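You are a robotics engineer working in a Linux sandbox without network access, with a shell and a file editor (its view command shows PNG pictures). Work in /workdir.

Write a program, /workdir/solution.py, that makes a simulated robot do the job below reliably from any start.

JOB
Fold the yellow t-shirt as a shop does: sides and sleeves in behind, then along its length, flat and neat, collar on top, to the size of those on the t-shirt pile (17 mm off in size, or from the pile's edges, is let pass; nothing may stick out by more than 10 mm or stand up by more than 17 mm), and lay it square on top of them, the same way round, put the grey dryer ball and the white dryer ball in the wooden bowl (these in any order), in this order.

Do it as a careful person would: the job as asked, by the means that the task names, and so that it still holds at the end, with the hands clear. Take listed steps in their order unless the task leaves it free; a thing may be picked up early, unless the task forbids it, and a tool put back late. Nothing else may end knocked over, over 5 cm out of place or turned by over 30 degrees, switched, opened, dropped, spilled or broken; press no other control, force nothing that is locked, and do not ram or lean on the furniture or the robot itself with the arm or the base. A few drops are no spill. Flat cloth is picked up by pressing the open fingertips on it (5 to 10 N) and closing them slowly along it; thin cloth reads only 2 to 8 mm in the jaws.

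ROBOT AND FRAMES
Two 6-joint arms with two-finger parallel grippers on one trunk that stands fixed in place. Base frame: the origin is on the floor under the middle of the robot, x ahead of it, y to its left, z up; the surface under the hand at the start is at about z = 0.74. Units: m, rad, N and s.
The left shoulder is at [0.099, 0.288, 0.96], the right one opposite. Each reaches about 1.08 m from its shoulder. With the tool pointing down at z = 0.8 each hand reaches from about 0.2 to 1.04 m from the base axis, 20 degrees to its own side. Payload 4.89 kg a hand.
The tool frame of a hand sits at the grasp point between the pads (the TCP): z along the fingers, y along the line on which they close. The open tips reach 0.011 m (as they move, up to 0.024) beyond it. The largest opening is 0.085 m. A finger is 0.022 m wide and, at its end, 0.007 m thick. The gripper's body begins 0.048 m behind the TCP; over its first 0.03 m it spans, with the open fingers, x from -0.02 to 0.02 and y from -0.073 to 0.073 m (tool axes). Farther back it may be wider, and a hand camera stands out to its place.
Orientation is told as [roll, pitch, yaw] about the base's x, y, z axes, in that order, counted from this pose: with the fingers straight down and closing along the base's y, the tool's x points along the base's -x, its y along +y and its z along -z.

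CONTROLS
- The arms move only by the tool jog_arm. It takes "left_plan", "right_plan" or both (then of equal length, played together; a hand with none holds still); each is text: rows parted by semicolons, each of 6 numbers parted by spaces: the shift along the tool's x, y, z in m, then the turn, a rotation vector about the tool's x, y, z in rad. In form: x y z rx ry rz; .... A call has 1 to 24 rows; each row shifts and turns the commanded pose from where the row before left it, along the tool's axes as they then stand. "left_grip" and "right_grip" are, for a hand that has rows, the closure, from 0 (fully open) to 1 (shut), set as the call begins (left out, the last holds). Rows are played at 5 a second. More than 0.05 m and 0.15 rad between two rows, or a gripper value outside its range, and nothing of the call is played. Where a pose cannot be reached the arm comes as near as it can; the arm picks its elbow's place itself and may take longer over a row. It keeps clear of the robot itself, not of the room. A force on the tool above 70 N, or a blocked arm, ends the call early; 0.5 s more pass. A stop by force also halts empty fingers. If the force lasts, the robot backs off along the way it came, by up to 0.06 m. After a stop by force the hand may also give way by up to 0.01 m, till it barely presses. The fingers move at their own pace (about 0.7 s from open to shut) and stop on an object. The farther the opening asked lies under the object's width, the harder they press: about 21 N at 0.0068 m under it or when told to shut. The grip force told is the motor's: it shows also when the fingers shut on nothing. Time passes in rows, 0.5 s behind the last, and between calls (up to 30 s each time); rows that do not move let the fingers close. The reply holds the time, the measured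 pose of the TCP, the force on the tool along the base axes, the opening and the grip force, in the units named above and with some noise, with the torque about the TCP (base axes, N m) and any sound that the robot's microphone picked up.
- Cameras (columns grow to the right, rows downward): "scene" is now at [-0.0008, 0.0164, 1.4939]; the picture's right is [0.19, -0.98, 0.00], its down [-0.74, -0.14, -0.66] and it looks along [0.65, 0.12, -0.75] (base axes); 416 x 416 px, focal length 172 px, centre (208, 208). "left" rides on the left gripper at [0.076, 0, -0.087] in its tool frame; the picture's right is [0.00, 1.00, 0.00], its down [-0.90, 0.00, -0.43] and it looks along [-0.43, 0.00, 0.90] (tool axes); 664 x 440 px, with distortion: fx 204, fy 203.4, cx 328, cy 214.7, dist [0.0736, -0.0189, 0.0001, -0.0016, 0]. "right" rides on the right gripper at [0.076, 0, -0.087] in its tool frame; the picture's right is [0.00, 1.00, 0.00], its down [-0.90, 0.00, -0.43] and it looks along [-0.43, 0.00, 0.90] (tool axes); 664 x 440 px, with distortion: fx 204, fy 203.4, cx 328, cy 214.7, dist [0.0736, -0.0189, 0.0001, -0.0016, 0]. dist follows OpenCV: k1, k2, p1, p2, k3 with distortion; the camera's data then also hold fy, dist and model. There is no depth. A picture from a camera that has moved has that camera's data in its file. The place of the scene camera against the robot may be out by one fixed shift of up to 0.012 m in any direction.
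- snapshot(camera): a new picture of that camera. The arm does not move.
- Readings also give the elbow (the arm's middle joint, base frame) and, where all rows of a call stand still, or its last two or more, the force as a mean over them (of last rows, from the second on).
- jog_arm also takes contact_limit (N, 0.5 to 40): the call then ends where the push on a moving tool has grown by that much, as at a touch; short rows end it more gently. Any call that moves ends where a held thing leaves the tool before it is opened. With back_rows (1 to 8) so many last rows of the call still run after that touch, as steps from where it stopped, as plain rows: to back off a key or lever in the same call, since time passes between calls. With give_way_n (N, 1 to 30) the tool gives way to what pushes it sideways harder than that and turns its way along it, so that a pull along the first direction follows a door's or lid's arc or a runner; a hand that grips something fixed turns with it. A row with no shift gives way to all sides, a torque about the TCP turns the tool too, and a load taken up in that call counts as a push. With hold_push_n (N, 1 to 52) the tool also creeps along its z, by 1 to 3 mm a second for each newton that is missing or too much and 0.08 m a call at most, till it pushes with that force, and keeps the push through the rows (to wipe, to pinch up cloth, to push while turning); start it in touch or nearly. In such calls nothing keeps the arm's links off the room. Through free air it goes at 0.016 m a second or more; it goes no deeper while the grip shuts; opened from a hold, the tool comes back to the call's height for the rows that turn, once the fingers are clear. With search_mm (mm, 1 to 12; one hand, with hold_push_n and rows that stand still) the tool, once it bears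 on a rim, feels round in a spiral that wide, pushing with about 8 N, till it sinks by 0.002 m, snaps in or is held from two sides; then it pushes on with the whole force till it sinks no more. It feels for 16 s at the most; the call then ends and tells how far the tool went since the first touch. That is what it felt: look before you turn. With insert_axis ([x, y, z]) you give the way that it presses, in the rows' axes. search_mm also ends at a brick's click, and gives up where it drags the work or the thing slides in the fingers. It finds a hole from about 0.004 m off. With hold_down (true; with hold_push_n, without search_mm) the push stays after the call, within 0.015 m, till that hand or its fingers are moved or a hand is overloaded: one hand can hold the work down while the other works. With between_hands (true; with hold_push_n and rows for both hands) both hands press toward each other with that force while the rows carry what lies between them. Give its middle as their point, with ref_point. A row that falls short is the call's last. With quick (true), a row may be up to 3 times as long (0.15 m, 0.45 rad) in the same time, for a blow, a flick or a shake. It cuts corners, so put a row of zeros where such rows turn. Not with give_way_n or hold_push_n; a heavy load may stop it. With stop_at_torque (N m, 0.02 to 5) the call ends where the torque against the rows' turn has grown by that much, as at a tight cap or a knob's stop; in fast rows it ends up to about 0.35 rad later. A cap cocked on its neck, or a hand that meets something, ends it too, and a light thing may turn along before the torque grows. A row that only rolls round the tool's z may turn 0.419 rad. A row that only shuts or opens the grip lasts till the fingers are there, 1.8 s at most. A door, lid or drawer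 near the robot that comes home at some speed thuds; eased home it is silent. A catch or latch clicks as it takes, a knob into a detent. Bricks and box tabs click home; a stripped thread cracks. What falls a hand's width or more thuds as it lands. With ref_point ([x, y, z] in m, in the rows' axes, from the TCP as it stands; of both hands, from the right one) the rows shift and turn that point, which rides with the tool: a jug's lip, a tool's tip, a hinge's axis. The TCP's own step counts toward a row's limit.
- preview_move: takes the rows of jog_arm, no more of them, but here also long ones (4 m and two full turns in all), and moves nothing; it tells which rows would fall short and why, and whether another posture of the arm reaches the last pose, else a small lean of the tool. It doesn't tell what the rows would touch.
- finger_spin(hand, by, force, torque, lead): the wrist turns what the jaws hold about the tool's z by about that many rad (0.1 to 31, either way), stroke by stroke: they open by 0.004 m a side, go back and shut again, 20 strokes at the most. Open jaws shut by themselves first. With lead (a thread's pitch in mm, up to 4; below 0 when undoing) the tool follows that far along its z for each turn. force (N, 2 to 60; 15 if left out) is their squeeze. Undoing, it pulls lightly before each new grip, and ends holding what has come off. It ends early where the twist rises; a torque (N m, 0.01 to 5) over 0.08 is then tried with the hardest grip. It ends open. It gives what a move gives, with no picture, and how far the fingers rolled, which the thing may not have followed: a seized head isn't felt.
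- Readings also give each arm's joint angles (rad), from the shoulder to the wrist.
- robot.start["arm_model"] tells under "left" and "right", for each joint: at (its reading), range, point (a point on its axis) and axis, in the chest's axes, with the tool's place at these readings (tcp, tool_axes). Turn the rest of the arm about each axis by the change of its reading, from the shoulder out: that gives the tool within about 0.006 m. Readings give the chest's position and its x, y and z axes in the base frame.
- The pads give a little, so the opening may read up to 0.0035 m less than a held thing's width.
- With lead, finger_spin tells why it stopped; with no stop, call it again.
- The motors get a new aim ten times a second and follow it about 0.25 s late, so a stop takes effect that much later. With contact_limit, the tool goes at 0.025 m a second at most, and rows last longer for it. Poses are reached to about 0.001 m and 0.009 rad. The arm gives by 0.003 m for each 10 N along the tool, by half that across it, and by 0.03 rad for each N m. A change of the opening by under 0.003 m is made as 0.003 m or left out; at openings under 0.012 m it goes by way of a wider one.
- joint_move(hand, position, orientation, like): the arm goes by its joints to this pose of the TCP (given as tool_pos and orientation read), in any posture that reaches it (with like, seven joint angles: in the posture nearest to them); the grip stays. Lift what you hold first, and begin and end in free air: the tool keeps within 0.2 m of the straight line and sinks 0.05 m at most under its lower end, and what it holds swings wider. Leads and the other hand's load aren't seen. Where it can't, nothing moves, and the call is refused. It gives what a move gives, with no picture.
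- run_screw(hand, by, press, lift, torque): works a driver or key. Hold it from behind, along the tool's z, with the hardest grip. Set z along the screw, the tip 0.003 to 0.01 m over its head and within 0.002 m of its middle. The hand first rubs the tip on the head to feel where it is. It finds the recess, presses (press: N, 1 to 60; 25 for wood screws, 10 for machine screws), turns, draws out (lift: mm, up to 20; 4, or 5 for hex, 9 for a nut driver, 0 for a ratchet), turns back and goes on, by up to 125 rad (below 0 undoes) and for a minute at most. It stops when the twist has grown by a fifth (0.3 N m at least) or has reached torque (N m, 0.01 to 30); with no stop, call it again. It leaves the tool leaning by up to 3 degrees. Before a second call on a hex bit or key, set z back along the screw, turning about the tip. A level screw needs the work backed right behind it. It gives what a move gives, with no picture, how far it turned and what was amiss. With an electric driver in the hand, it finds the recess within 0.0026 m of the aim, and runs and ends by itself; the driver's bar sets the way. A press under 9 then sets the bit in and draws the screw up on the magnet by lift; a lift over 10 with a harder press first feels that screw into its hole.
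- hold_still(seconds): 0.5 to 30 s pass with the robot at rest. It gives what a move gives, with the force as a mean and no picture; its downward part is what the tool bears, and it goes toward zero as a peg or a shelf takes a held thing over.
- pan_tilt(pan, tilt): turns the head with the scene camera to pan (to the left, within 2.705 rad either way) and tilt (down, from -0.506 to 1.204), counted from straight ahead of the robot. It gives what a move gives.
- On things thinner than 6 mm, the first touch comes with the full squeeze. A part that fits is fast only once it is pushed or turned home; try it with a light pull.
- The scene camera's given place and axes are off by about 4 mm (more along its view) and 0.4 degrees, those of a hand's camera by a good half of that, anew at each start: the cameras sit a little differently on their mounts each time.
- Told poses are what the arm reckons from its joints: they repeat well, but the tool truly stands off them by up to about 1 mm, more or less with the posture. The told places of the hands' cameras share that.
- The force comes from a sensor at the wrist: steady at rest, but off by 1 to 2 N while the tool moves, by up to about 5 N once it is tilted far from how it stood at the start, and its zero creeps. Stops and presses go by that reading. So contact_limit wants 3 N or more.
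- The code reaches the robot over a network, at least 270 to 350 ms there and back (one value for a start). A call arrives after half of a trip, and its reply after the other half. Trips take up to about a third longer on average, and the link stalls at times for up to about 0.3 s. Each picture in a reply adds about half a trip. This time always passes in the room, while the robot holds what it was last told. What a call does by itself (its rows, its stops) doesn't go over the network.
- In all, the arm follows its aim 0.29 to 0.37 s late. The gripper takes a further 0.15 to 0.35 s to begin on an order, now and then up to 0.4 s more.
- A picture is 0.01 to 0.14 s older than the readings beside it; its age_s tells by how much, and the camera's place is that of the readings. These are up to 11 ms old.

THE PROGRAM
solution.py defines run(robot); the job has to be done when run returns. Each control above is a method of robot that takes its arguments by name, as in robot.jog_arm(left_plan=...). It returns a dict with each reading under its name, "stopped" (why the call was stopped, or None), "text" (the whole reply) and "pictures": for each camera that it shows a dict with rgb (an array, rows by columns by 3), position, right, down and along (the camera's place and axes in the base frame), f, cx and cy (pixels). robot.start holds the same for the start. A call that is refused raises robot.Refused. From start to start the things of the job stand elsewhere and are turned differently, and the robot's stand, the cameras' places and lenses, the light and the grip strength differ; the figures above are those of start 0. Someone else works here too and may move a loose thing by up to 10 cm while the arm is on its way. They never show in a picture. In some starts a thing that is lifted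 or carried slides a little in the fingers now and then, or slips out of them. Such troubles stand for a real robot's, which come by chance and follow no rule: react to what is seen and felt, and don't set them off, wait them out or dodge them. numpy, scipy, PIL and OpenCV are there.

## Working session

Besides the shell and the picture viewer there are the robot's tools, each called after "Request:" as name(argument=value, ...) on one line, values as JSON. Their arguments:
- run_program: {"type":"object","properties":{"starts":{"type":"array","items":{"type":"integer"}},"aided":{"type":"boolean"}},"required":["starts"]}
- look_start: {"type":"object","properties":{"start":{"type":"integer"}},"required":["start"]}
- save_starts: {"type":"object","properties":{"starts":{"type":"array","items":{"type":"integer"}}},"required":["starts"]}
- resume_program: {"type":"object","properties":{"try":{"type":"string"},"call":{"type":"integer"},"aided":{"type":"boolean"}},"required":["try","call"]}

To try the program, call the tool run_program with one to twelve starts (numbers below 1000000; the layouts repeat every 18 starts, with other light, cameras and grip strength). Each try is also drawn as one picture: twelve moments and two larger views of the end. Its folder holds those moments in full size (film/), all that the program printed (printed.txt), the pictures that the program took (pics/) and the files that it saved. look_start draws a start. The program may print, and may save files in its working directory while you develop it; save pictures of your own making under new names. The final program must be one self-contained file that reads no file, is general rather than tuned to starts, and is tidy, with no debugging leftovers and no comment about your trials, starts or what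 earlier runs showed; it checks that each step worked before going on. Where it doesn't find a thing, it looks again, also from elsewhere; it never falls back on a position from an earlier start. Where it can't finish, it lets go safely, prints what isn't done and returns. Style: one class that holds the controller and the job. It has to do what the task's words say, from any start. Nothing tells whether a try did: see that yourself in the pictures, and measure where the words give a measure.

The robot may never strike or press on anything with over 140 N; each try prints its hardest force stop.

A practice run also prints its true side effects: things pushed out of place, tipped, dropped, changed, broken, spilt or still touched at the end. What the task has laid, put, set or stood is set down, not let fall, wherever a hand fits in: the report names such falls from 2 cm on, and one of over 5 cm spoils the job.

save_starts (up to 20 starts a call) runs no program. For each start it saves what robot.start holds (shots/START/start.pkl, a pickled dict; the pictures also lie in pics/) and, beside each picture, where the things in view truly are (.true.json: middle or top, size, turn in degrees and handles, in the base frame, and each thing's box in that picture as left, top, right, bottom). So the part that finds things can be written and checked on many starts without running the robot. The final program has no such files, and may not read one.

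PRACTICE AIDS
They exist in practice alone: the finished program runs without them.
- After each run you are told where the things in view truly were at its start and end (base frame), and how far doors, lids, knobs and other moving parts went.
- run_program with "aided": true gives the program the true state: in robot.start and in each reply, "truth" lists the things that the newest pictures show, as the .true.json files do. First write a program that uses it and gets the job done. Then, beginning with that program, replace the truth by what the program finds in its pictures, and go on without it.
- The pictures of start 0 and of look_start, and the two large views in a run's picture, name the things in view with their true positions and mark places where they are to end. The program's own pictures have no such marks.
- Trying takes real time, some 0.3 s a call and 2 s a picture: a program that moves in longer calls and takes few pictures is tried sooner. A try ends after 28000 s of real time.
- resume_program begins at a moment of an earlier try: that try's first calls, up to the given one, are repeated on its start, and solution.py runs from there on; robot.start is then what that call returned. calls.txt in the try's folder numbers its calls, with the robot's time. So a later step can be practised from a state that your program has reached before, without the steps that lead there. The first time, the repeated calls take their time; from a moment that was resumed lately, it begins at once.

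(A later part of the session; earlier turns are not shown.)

```bash
cd /workdir; wc -l src/*.py; cat src/a_head.py
```

```text
  192 src/a_head.py
  311 src/b_control.py
  232 src/c_cloth.py
  151 src/c_things.py
  197 src/d_spread.py
  218 src/e_fold.py
  123 src/f_balls.py
   60 src/g_job.py
   15 src/p_probe.py
    2 src/x_layouts.py
   39 src/y_base.py
   23 src/y_exp.py
   32 src/y_push.py
    4 src/z_run.py
 1599 total
"""Fold the yellow t-shirt, lay it on the pile, and put the two dryer balls in the bowl."""
import contextlib
import itertools
from collections import namedtuple
from types import SimpleNamespace

import cv2
import numpy as np
from scipy.spatial import cKDTree
from scipy.spatial.transform import Rotation

HANDS = ('left', 'right')
UP = np.array([0.0, 0.0, 1.0])
AHEAD, LEFT = np.array([1.0, 0.0]), np.array([0.0, 1.0])
TOOL_DOWN = np.diag([-1.0, 1.0, -1.0])
TIP = 0.024             # the shut fingertips lie this far beyond the TCP
JAW = 0.085             # largest opening
GATHER = 0.04           # opening with which cloth is pinched up
CELL = 0.0015           # pixel size of the top views
TABLE_DEPTH = 0.76
SHIRT_HEIGHT, PILE_HEIGHT, PILE_HALF = 0.021, 0.042, np.array([0.1145, 0.0945])
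PACKET = np.array([0.223, 0.184])       # length and width of a folded shirt
STRIP_WIDTH = 0.171     # between the lines over which the sides are folded
PRINT_TO_NECK = 0.165   # from the middle of the shirt's print to its neck points
PRINT_TO_HEM = 0.278    # and to its hem, less what a fold takes up
SLACKS = (0.0, 0.001, 0.002, 0.004, 0.01)       # by which the checks of the shirt ease, for each go
BOWL_HEIGHT, BOWL_RADIUS, BOWL_FLOOR = 0.046, 0.071, 0.006
BALLS, BALL_RADIUS = ('first ball', 'second ball'), 0.025
BALL_GRIP, BALL_LOOSE = 0.04, 0.06      # openings that hold a ball and that let it go
BALL_DEPTH = 0.007      # a held ball's middle lies this far beyond the TCP
RAISE = np.array([0, 0, 0.11, 0, 0, 0])     # from a pose at a ball to the one over it

# One half of the flat shirt's outline, as (across from the middle, up from the hem).
HEM, ARMPIT, CUFF_LOW, CUFF_TOP = (0.156, 0.0), (0.157, 0.272), (0.203, 0.268), (0.247, 0.350)
SHOULDER, NECK_POINT = (0.135, 0.408), (0.052, 0.452)
LENGTH = NECK_POINT[1]
HALF_PATTERN = np.array([HEM, ARMPIT, CUFF_LOW, CUFF_TOP, SHOULDER, (0.066, 0.438), NECK_POINT, (0.028, 0.436)])


def dot(a, b):
    return (a * b).sum(-1)


def norm(v):
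    return np.linalg.norm(v, axis=-1)


def unit(v):
    v = np.asarray(v, float)
    return v / np.maximum(norm(v), 1e-9)[..., None]


def left_of(v):
    """A plane vector turned a quarter turn anticlockwise."""
    return np.stack([-v[..., 1], v[..., 0]], -1)


def angle_of(v):
    return np.arctan2(v[..., 1], v[..., 0])


def heading(angle):
    return np.stack([np.cos(angle), np.sin(angle)], -1)


def axes_of(axis):
    """A plane direction and the one to its left, as the rows of a matrix."""
    return np.array([axis, left_of(axis)])


def turned(v, angle):
    return v @ axes_of(heading(angle))


def wrapped(angle, period=2 * np.pi):
    return (angle + period / 2) % period - period / 2


def resampled(loop, step):
    """Evenly spaced points round a closed polygon, anticlockwise, and their outward normals."""
    loop = np.asarray(loop, float)
    if dot(left_of(loop), np.roll(loop, -1, 0)).sum() < 0:
        loop = loop[::-1]
    loop = np.vstack([loop, loop[:1]])
    run = np.r_[0, np.cumsum(norm(np.diff(loop, axis=0)))]
    at = np.linspace(0, run[-1], max(int(run[-1] / step), 8), endpoint=False)
    points = np.c_[np.interp(at, run, loop[:, 0]), np.interp(at, run, loop[:, 1])]
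    return points, -left_of(unit(np.roll(points, -2, 0) - np.roll(points, 2, 0)))


def capsule_gap(first, second):
    """Least distance between two sets of capsules (one end, other end, radius), for each pose."""
    p, d = first[0][:, :, None], (first[1] - first[0])[:, :, None]
    q, e = second[0][:, None], (second[1] - second[0])[:, None]
    r = p - q
    a, b, c, f, g = dot(d, d) + 1e-9, dot(d, e), dot(d, r), dot(e, r), dot(e, e) + 1e-9
    s = np.clip((b * f - c * g) / np.maximum(a * g - b * b, 1e-12), 0, 1)
    t = np.clip((b * s + f) / g, 0, 1)
    s = np.clip((b * t - c) / a, 0, 1)
    return (norm(r + s[..., None] * d - t[..., None] * e) - first[2][:, None] - second[2]).min((1, 2))


def project(picture, points):
    """Pixel places of points in a picture; far outside it for those the lens cannot show."""
    offset = np.asarray(points, float) - picture['position']
    depth = offset @ picture['along']
    x, y = (offset @ picture[axis] / np.maximum(depth, 1e-3) for axis in ('right', 'down'))
    r2 = x * x + y * y
    k1, k2, p1, p2, k3 = picture['dist'] if picture.get('dist') is not None else np.zeros(5)
    gain = 1 + r2 * (k1 + r2 * (k2 + r2 * k3))
    column = (x * gain + 2 * p1 * x * y + p2 * (r2 + 2 * x * x)) * picture['f'] + picture['cx'] - 0.5
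    row = (y * gain + p1 * (r2 + 2 * y * y) + 2 * p2 * x * y) * picture.get('fy', picture['f']) + picture['cy'] - 0.5
    return np.where(((depth > 0.01) & (r2 < 4.2))[..., None], np.stack([column, row], -1), -1e4)


def sample(field, picture, points):
    """A picture's field at a table of points; NaN where they are out of view or behind the fingers."""
    column, row = project(picture, points).astype(np.float32).transpose(2, 0, 1)
    clear = (column > 0) & (column < field.shape[1] - 1) & (row > 0) & (row < picture['cy'] + 0.16 * picture['f'])
    values = cv2.remap(field.astype(np.float32), column, row, cv2.INTER_LINEAR)
    values[~clear] = np.nan
    return values


def warmth(picture):
    """How much redder than blue each pixel is, which light and shade hardly change."""
    level = np.log(cv2.GaussianBlur(picture['rgb'].astype(np.float32), (0, 0), 0.8) + 4)
    return level[..., 0] - level[..., 2]


def hsv(picture):
    return cv2.split(cv2.cvtColor(cv2.GaussianBlur(picture['rgb'], (0, 0), 0.7), cv2.COLOR_RGB2HSV))


def yellow(picture):
    hue, saturation, value = hsv(picture)
    return (hue >= 20) & (hue <= 38) & (saturation > 95) & (value > 50)


def red(picture):
    hue, saturation, value = hsv(picture)
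    return ((hue < 11) | (hue > 172)) & (saturation > 110) & (value > 70)


def grain(picture):
    """The fine texture of the shirt in a picture, brought to the same strength everywhere."""
    level = np.log(picture['rgb'].mean(2, dtype=np.float32) + 5)
    fine = cv2.GaussianBlur(level, (0, 0), 0.7) - cv2.GaussianBlur(level, (0, 0), 1.8)
    shirt = cv2.morphologyEx(np.uint8(yellow(picture) | red(picture)), cv2.MORPH_CLOSE, np.ones((5, 5), np.uint8))
    return fine / np.sqrt(cv2.GaussianBlur(fine ** 2, (0, 0), 2) + 1e-6) * cv2.erode(shirt, np.ones((7, 7), np.uint8))


def level_grid(low, high, step, z):
    """Points on a level rectangle, in rows along x and columns along y."""
    xs, ys = (np.arange(a, b, step) for a, b in zip(low, high))
    return np.stack(np.meshgrid(xs, ys, [z], indexing='ij'), -1)[:, :, 0]


def ring(middle, radius, count=8):
    """Points on a circle round one place, or round each of several."""
    return (np.atleast_2d(middle)[:, None] + radius * heading(np.arange(count) * 2 * np.pi / count)).reshape(-1, 2)


def distance_to(thing, points):
    """How far points in the table's plane lie outside a thing."""
    offset = (points - thing.middle) @ axes_of(thing.axis).T
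    return norm(np.maximum(np.abs(offset) - thing.half, 0)) - thing.radius


def box_corners(thing):
    return thing.middle + ([[1, 1], [1, -1], [-1, -1], [-1, 1]] * thing.half) @ axes_of(thing.axis)


# A hand's pose is (x, y, height of the fingertips' lowest corner, yaw, lean x, lean y); the lean
# points to the side to which the wrist is tipped and is as long as the angle.
LEANS = np.vstack([np.zeros((1, 2))] + [size * heading(np.arange(12) * np.pi / 6)
                                        for size in (0.12, 0.25, 0.4, 0.55, 0.7, 0.85, 1.0, 1.2, 1.4)])
# A straight move: goals by hand, length of a row, the fingers' opening, still rows at its end,
# and whether the goals must be met as given or may be leant to bring them within reach.
Leg = namedtuple('Leg', 'goals step opening rest exact', defaults=(0, False))
# A pinch: where, the line on which the fingers close, and the hand's lean.
Pinch = namedtuple('Pinch', 'point across lean', defaults=(np.zeros(2),))
# A station of pinched cloth: a point for each pinch, height over the table (for all or for each),
# turn and lean since the pinch, and then as for a leg.
Station = namedtuple('Station', 'points height turn lean step opening rest',
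                     defaults=(0.0, np.zeros(2), 0.045, 0.0, 0))
# Something on the table: a box with rounded sides.
Thing = namedtuple('Thing', 'middle axis half radius top')


class Halted(Exception):
    """A step could not be carried out."""
```

```bash
cd /workdir; cat src/b_control.py
```

```text
class ShirtJob:
    """Drives both arms and their cameras, and does the job with them."""

    def __init__(self, robot):
        self.robot, self.reply = robot, robot.start
        self.table = 0.74
        self.bounds = np.array([[0.2, -0.9], [0.95, 0.3]])      # of the table; cautious till it is seen
        self.things, self.homes, self.work_zones = {}, {}, []
        self.spread_place = self.fold_place = None
        self.failures, self.slack = 0, 0.0
        self.arms = {hand: self.read_arm(hand) for hand in HANDS}
        self.opening = dict.fromkeys(HANDS, JAW)
        self.aim, self.frame = dict.fromkeys(HANDS, np.zeros(6)), {}
        self.take_measured_poses()
        self.pattern, self.pattern_normals = resampled(np.vstack([HALF_PATTERN, HALF_PATTERN[::-1] * [-1, 1]]), 0.003)
        grid = np.stack(np.meshgrid(np.arange(-120, 121), np.arange(-45, 196), indexing='ij'), -1) * 0.004
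        self.nearest_in_pattern = cKDTree(self.pattern).query(grid)[1]

    # ---- Model of the arms ----

    def read_arm(self, hand):
        """Link lengths of an arm, and the place and axes of its camera in the tool frame."""
        start = self.robot.start
        model, picture = start['arm_model'][hand], start['pictures'][hand]
        point, axis = np.add(model['point'], start['chest position']), np.array(model['axis'])
        tcp, axes = self.measured_frame(hand)
        return SimpleNamespace(
            base=point[0], offset=(point[6] - point[0]) @ axis[1], link=abs((point[6] - point[5]) @ axis[5]),
            upper=norm(np.cross(point[3] - point[1], axis[1])), fore=norm(np.cross(point[4] - point[3], axis[1])),
            tool=abs((np.add(model['tcp'], start['chest position']) - point[5]) @ axis[6]),
            camera=(picture['position'] - tcp) @ axes,
            camera_axes=np.array([picture[name] for name in ('right', 'down', 'along')]) @ axes)

    @staticmethod
    def fingertip(opening):
        """An outer corner of a fingertip, in the tool frame."""
        return [0.011, opening / 2 + 0.007, np.interp(opening, [0.025, 0.042, 0.059, JAW], [TIP, 0.022, 0.019, 0.0107])]

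    def finger_drop(self, axes, opening):
        """How far the fingertips' lowest corner lies below the TCP."""
        return np.abs(axes[..., 2, :]) @ self.fingertip(opening)

    def frames(self, poses, opening):
        """TCP positions and tool axes of poses."""
        poses = np.atleast_2d(poses)
        lean = Rotation.from_rotvec(np.c_[left_of(poses[:, 4:]), np.zeros(len(poses))])
        axes = (lean * Rotation.from_rotvec(poses[:, 3:4] * UP)).as_matrix() @ TOOL_DOWN
        return np.c_[poses[:, :2] - TIP * axes[:, :2, 2], poses[:, 2] + self.finger_drop(axes, opening)], axes

    def measured_frame(self, hand):
        axes = Rotation.from_euler('xyz', self.reply[hand + '_orientation']).as_matrix() @ TOOL_DOWN
        return np.array(self.reply[hand + '_tool_pos'], float), axes

    def take_measured_poses(self):
        for hand in HANDS:
            tcp, axes = self.frame[hand] = self.measured_frame(hand)
            lean = -unit(axes[:2, 2]) * np.arccos(min(-axes[2, 2], 1.0))
            yaw = angle_of(Rotation.from_rotvec([*left_of(-lean), 0]).apply(-axes[:, 0]))
            yaw = self.aim[hand][3] + wrapped(yaw - self.aim[hand][3])
            self.aim[hand] = np.r_[tcp[:2] + TIP * axes[:2, 2], tcp[2] - self.finger_drop(axes, self.opening[hand]),
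                                   yaw, lean]

    def posture(self, hand, poses, opening):
        """For each pose: the least margin to the arm's limits and the room, and the arm's capsules."""
        arm, poses = self.arms[hand], np.atleast_2d(poses)
        tcp, axes = self.frames(poses, opening)
        x, y, z = axes.transpose(2, 0, 1)
        wrist = tcp - arm.tool * z
        out = (wrist - arm.base)[:, :2]
        swing = angle_of(out) - np.arcsin(arm.offset / np.maximum(norm(out), abs(arm.offset) + 1e-6))
        along = np.c_[heading(swing), np.zeros(len(poses))]
        beside = np.cross(UP, along)
        link = unit(np.cross(z, beside))
        knee = wrist - arm.link * link
        fore_end = knee - arm.offset * beside
        far, high = dot(fore_end - arm.base, along), fore_end[:, 2] - arm.base[2]
        span = np.hypot(far, high)
        lift = np.arctan2(high, far) + np.arccos(
            np.clip((arm.upper ** 2 + span ** 2 - arm.fore ** 2) / (2 * arm.upper * span), -1, 1))
        elbow = arm.base + arm.upper * (np.cos(lift)[:, None] * along + np.sin(lift)[:, None] * UP)
        roll = np.arctan2(dot(np.cross(link, x), z), -dot(link, x))
        inner, base = arm.offset * beside, np.broadcast_to(arm.base, tcp.shape)
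        capsules = (
            np.stack([wrist - 0.02 * z, tcp - 0.05 * z, tcp - 0.065 * z - 0.05 * y, tcp - 0.095 * z, knee,
                      fore_end - 0.15 * inner, elbow, elbow, base + inner, base - 0.15 * UP], 1),
            np.stack([tcp - 0.11 * z, tcp + 0.01 * z, tcp - 0.065 * z + 0.05 * y, tcp + 0.08 * x - 0.095 * z, wrist,
                      knee, fore_end, elbow + 1.2 * inner, elbow + inner, base], 1),
            np.array([0.048, 0.025, 0.025, 0.03, 0.048, 0.048, 0.05, 0.09, 0.09, 0.10]))
        own_hand, shoulder = ([capsules[0][:, part], capsules[1][:, part], capsules[2][part]] for part in (slice(5), slice(8, 10)))
        stand = norm(np.maximum(own_hand[1][..., ::2] - [0.17, 0.80], 0)) - own_hand[2]
        walls = self.bounds[1] + [-0.01, 0.3] - np.maximum(capsules[0], capsules[1])[..., :2] - capsules[2][:, None]
        margins = [arm.upper + arm.fore - span - 0.012, capsule_gap(own_hand, shoulder) - 0.012, stand.min(1) - 0.015,
                   0.1 * (2.85 - np.abs(roll)), 2.0 - np.abs(poses[:, 3] - swing - roll),
                   0.1 * (0.9 - np.abs(dot(z, beside))), 1.6 - norm(poses[:, 4:]), walls.min((1, 2)),
                   self.room_margin(tcp, axes, opening, np.stack([wrist, knee, fore_end], 1))]
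        return np.min(margins, 0), capsules

    def room_margin(self, tcp, axes, opening, joints):
        """How far a hand and its wrist joints stay off the table and the things on it."""
        quarter = np.array([self.fingertip(opening), [0.011, opening / 2 + 0.018, -0.015],
                            [0.02, 0.052 + opening / 4, -0.048], [0.03, 0.072, -0.078], [0.04, 0.04, -0.12]])
        hull = np.vstack([(quarter[:, None] * [[1, 1, 1], [1, -1, 1], [-1, 1, 1], [-1, -1, 1]]).reshape(-1, 3),
                          [[0.1, 0.025, -0.07], [0.1, -0.025, -0.07]]])
        points = np.concatenate([tcp[:, None] + hull @ axes.transpose(0, 2, 1), joints], 1)
        above = np.r_[np.full(8, -0.012), np.full(14, 0.005), np.full(3, 0.06)]
        aside = np.r_[np.zeros(22), np.full(3, 0.06)]
        margin = points[..., 2] - self.table - above
        for thing in self.things.values():
            beside = distance_to(thing, points[..., :2]) - aside
            margin = np.minimum(margin, np.maximum(beside, points[..., 2] - thing.top - above))
        return margin.min(1)

    # ---- Planning ----

    def settle(self, wanted, before, opening, leant=None, leans=None):
        """The least further leans that make the wanted poses possible for both arms at once."""
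        options = []
        for hand in HANDS:
            extra = np.zeros((1, 2)) if hand not in wanted else leans[hand] if leans else LEANS
            poses = wanted.get(hand, before[hand]) + np.c_[np.zeros((len(extra), 4)), extra]
            margin, capsules = self.posture(hand, poses, opening)
            cost = dot(extra, extra) + (0.5 * norm(extra - leant[hand]) ** 2 if leant and hand in wanted else 0)
            options.append((poses, np.where((margin > 0.004) | (hand not in wanted), cost, np.inf), capsules))
        (left, left_cost, left_parts), (right, right_cost, right_parts) = options
        total = left_cost[:, None] + right_cost
        order = np.argsort(total, axis=None)[:min(np.isfinite(total).sum(), 2500)]
        for batch in np.split(order, [1, 40, 300, 1000]):
            i, j = np.unravel_index(batch, total.shape)
            apart = capsule_gap((left_parts[0][i], left_parts[1][i], left_parts[2]),
                                (right_parts[0][j], right_parts[1][j], right_parts[2])) > 0.02
            if apart.any():
                i, j = i[apart][0], j[apart][0]
                return {'left': left[i], 'right': right[j]}, total[i, j]
        return None, np.inf

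    def plan(self, legs, start):
        """Rows of poses for each leg, and a cost for the leaning they need; (None, inf) if impossible."""
        now, wanted, leant = dict(start), dict(start), dict.fromkeys(HANDS, np.zeros(2))
        planned, cost = [], 0.0
        for leg in legs:
            change = {hand: goal - wanted[hand] for hand, goal in leg.goals.items()}
            parts = int(max(norm(c[:3]) + 0.15 * norm(c[3:]) for c in change.values()) / 0.12) + 1
            keys = [now]
            for part in range(1, parts + 1):
                on_way = {hand: wanted[hand] + change[hand] * part / parts for hand in change}
                if leg.exact and part == parts:
                    key = {**now, **on_way}
                else:
                    key, extra = self.settle(on_way, now, leg.opening, leant)
                    if key is None:
                        return None, np.inf
                    cost += extra / parts
                leant.update({hand: (key[hand] - on_way[hand])[4:] for hand in change})
                keys.append(key)
            wanted.update(leg.goals)
            now = keys[-1]
            rows = self.rows_through(keys, leg)
            if not self.is_clear(rows, leg, keys[0]):
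                return None, np.inf
            planned.append((rows, leg.opening))
        return planned, cost

    @staticmethod
    def rows_through(keys, leg):
        """Evenly timed poses along a line of key poses, for the hands that the leg moves."""
        lines = {hand: np.array([key[hand] for key in keys]) for hand in leg.goals}
        turn_per_row = np.clip(3 * leg.step, 0.13, 0.38)
        steps = [np.diff(line, axis=0) for line in lines.values()]
        times = np.max([np.maximum(norm(s[:, :3]) / leg.step, norm(s[:, 3:]) / turn_per_row) for s in steps], 0)
        times = np.r_[0, np.cumsum(times + 1e-6)]
        count = int(np.ceil(times[-1]))
        at = np.r_[np.arange(1, count + 1) / count, np.ones(leg.rest)] * times[-1]
        return {hand: np.stack([np.interp(at, times, column) for column in line.T], 1) for hand, line in lines.items()}

    def is_clear(self, rows, leg, start):
        """Whether rows keep within the limits, or at least get no worse than the pose they begin at."""
        count = len(next(iter(rows.values())))
        capsules = []
        for hand in HANDS:
            poses = np.vstack([start[hand], rows.get(hand, np.tile(start[hand], (count, 1)))])
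            margin, parts = self.posture(hand, poses, leg.opening)
            if margin[1:].min() < min(-0.006, margin[0] - 0.002):
                return False
            capsules.append(parts)
        gaps = capsule_gap(*capsules)
        return gaps[1:].min() >= min(0.008, gaps[0] - 0.002)

    def parked(self, hand, places):
        """A wanted pose on the hand's own side of some places, out of the other's way and view."""
        side, places = np.sign(self.arms[hand].base[1]), np.atleast_2d(places)
        y = side * np.clip((side * places[:, 1]).max() + 0.5, 0.15, min(0.65, (side * self.bounds[:, 1]).max() - 0.1))
        return np.array([np.clip(places[:, 0].min(), 0.45, 0.6), y, self.table + 0.25, 0, 0, 0])

    def route(self, goals, opening):
        """A plan that takes the hands through free air to these poses, or None."""
        def raised(poses):
            return {hand: np.r_[pose[:2], max(pose[2], self.table + 0.2), pose[3:]] for hand, pose in poses.items()}

        def legs(*stops):
            return [Leg(stop, 0.12, opening, 0, all(stop[hand] is goals.get(hand) for hand in stop)) for stop in stops]

        home = {hand: np.r_[0.5, self.arms[hand].base[1], self.table + 0.3, 0, 0, 0] for hand in goals}
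        ways = [legs(goals), legs(raised({hand: self.aim[hand] for hand in goals}), raised(goals), goals)]
        for order in itertools.permutations(goals):
            ways.append(legs(*[{hand: goals[hand]} for hand in order]))
        ways.append(legs(home, raised(goals), goals))
        for order in itertools.permutations(goals):
            ways.append(legs(home, *[stop for hand in order for stop in (raised({hand: goals[hand]}), {hand: goals[hand]})]))
        return next(filter(None, (self.plan(way, self.aim)[0] for way in ways)), None)

    # ---- Moving ----

    def play(self, planned, **options):
        """Play planned legs, as few calls as the rows and openings allow. Raises Halted at a stop."""
        for opening, group in itertools.groupby(planned, key=lambda leg: leg[1]):
            group = [rows for rows, _ in group]
            lines = {hand: [self.aim[hand]] for hand in HANDS if any(hand in rows for rows in group)}
            for rows in group:
                count = len(next(iter(rows.values())))
                for hand, line in lines.items():
                    line.extend(rows.get(hand, [line[-1]] * count))
            total = len(next(iter(lines.values()))) - 1
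            for chunk in np.array_split(np.arange(1, total + 1), -(-total // 24)):
                self.jog({hand: np.array(line)[chunk] for hand, line in lines.items()}, opening, options)

    def jog(self, rows, opening, options):
        arguments = dict(options)
        for hand, poses in rows.items():
            tcp, axes = self.frames(poses, opening)
            tcp, axes = np.vstack([self.frame[hand][0], tcp]), np.concatenate([self.frame[hand][1][None], axes])
            back = axes[:-1].transpose(0, 2, 1)
            shifts = (back @ np.diff(tcp, axis=0)[..., None])[..., 0]
            turns = Rotation.from_matrix(back @ axes[1:]).as_rotvec()
            arguments[hand + '_plan'] = '; '.join(' '.join('%.5f' % v for v in row) for row in np.c_[shifts, turns])
            if norm(shifts).max() > 0.0495 or norm(turns).max() > 0.149:
                arguments['quick'] = True
            if opening != self.opening[hand]:
                arguments[hand + '_grip'] = self.closure(opening)
            self.aim[hand], self.frame[hand], self.opening[hand] = poses[-1], (tcp[-1], axes[-1]), opening
        self.reply = self.robot.jog_arm(**arguments)
        if self.reply['stopped'] or 'short by' in self.reply['text']:
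            self.take_measured_poses()
            raise Halted(self.reply['stopped'] or 'a pose was out of reach')

    def travel(self, goals, opening):
        """Take hands through free air to poses and let them come to rest. False if there is no way."""
        way = goals and self.route(goals, opening)
        if way:
            self.play(way + [({hand: pose[None] for hand, pose in goals.items()}, opening)])
        return bool(way)

    def reach(self, hand, pose, opening):
        """Take one hand to a pose, with the other hand parked out of its way. False if there is no way."""
        other = HANDS[hand == 'left']
        goals = self.settle({other: self.parked(other, pose[:2])}, {**self.aim, hand: pose}, opening)[0]
        return self.travel(goals, opening)

    @staticmethod
    def closure(opening):
        return float(np.clip(1 - opening / JAW, 0, 1))

    def shift(self, hands, by, step, opening, rest=0, **options):
        """Move hands straight by a shift (one for all, or one for each hand), as they are turned."""
        goals = {hand: self.aim[hand] + np.r_[by[hand] if isinstance(by, dict) else by, 0, 0, 0] for hand in hands}
        self.play([(self.rows_through([self.aim, goals], Leg(goals, step, opening, rest)), opening)], **options)

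    def push_up(self, hand):
        return self.reply[hand + '_wrist_force'][2]

    # ---- Looking ----

    def turned_poses(self, yaws, opening):
        """Poses at the origin for these yaws and all moderate leans, with their TCPs and tool axes."""
        poses = np.array([np.r_[0, 0, 0, yaw, lean] for yaw in yaws for lean in LEANS[:61]])
        return poses, *self.frames(poses, opening)

    def view_poses(self, hand, region, opening):
        """Poses from which a hand's camera sees all points of a region clear of its fingers, with their costs."""
        arm = self.arms[hand]
        middle = np.r_[(region.min(0) + region.max(0)) / 2, self.table]
        turns, tcp, axes = self.turned_poses(np.arange(-8, 9) * np.pi / 8, opening)
        camera_axes = arm.camera_axes @ axes.transpose(0, 2, 1)
        sight = unit(camera_axes[:, 2] - 0.33 * camera_axes[:, 1])
        found = []
        for distance in np.arange(0.24, 0.8, 0.04):
            camera = middle - distance * sight
            seen = (np.c_[region, np.full(len(region), self.table)] - camera[:, None]) @ camera_axes.transpose(0, 2, 1)
            across, down = seen[..., 0] / seen[..., 2], seen[..., 1] / seen[..., 2]
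            good = (np.abs(across) < 1.2) & (down > -0.96) & (down < (0.13 if opening == JAW else -0.03)) & (seen[..., 2] > 0)
            poses = np.c_[camera - axes @ arm.camera - tcp, turns[:, 3:]]
            cost = distance + 0.8 * norm(sight[:, :2]) ** 2 + 0.03 * np.abs(poses[:, 3] - self.aim[hand][3])
            found.append(np.c_[poses, cost][good.all(1) & (poses[:, 2] > self.table + 0.13)])
        found = np.vstack(found)
        found = found[np.argsort(found[:, 6])[:2500]]
        return found[self.posture(hand, found[:, :6], opening)[0] > 0.01] if len(found) else found

    def look(self, region, hands=HANDS, opening=JAW):
        """Take a picture of a region of the table, with the other hand out of the way."""
        region = cv2.convexHull(np.float32(region))[:, 0].astype(float)
        on_left = region[:, 1].mean() > self.bounds[:, 1].mean() + 0.2
        options = [(option[6] + 0.3 * ((hand == 'left') != on_left), hand, option[:6])
                   for hand in hands for option in self.view_poses(hand, region, opening)[:60:4]]
        for _, hand, pose in sorted(options, key=lambda option: option[0]):
            if self.reach(hand, pose, opening):
                return self.picture(hand)
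        raise Halted('no camera can be brought over the place')

    def picture(self, hand):
        return dict(self.robot.snapshot(camera=hand)['pictures'][hand], hand=hand)
```

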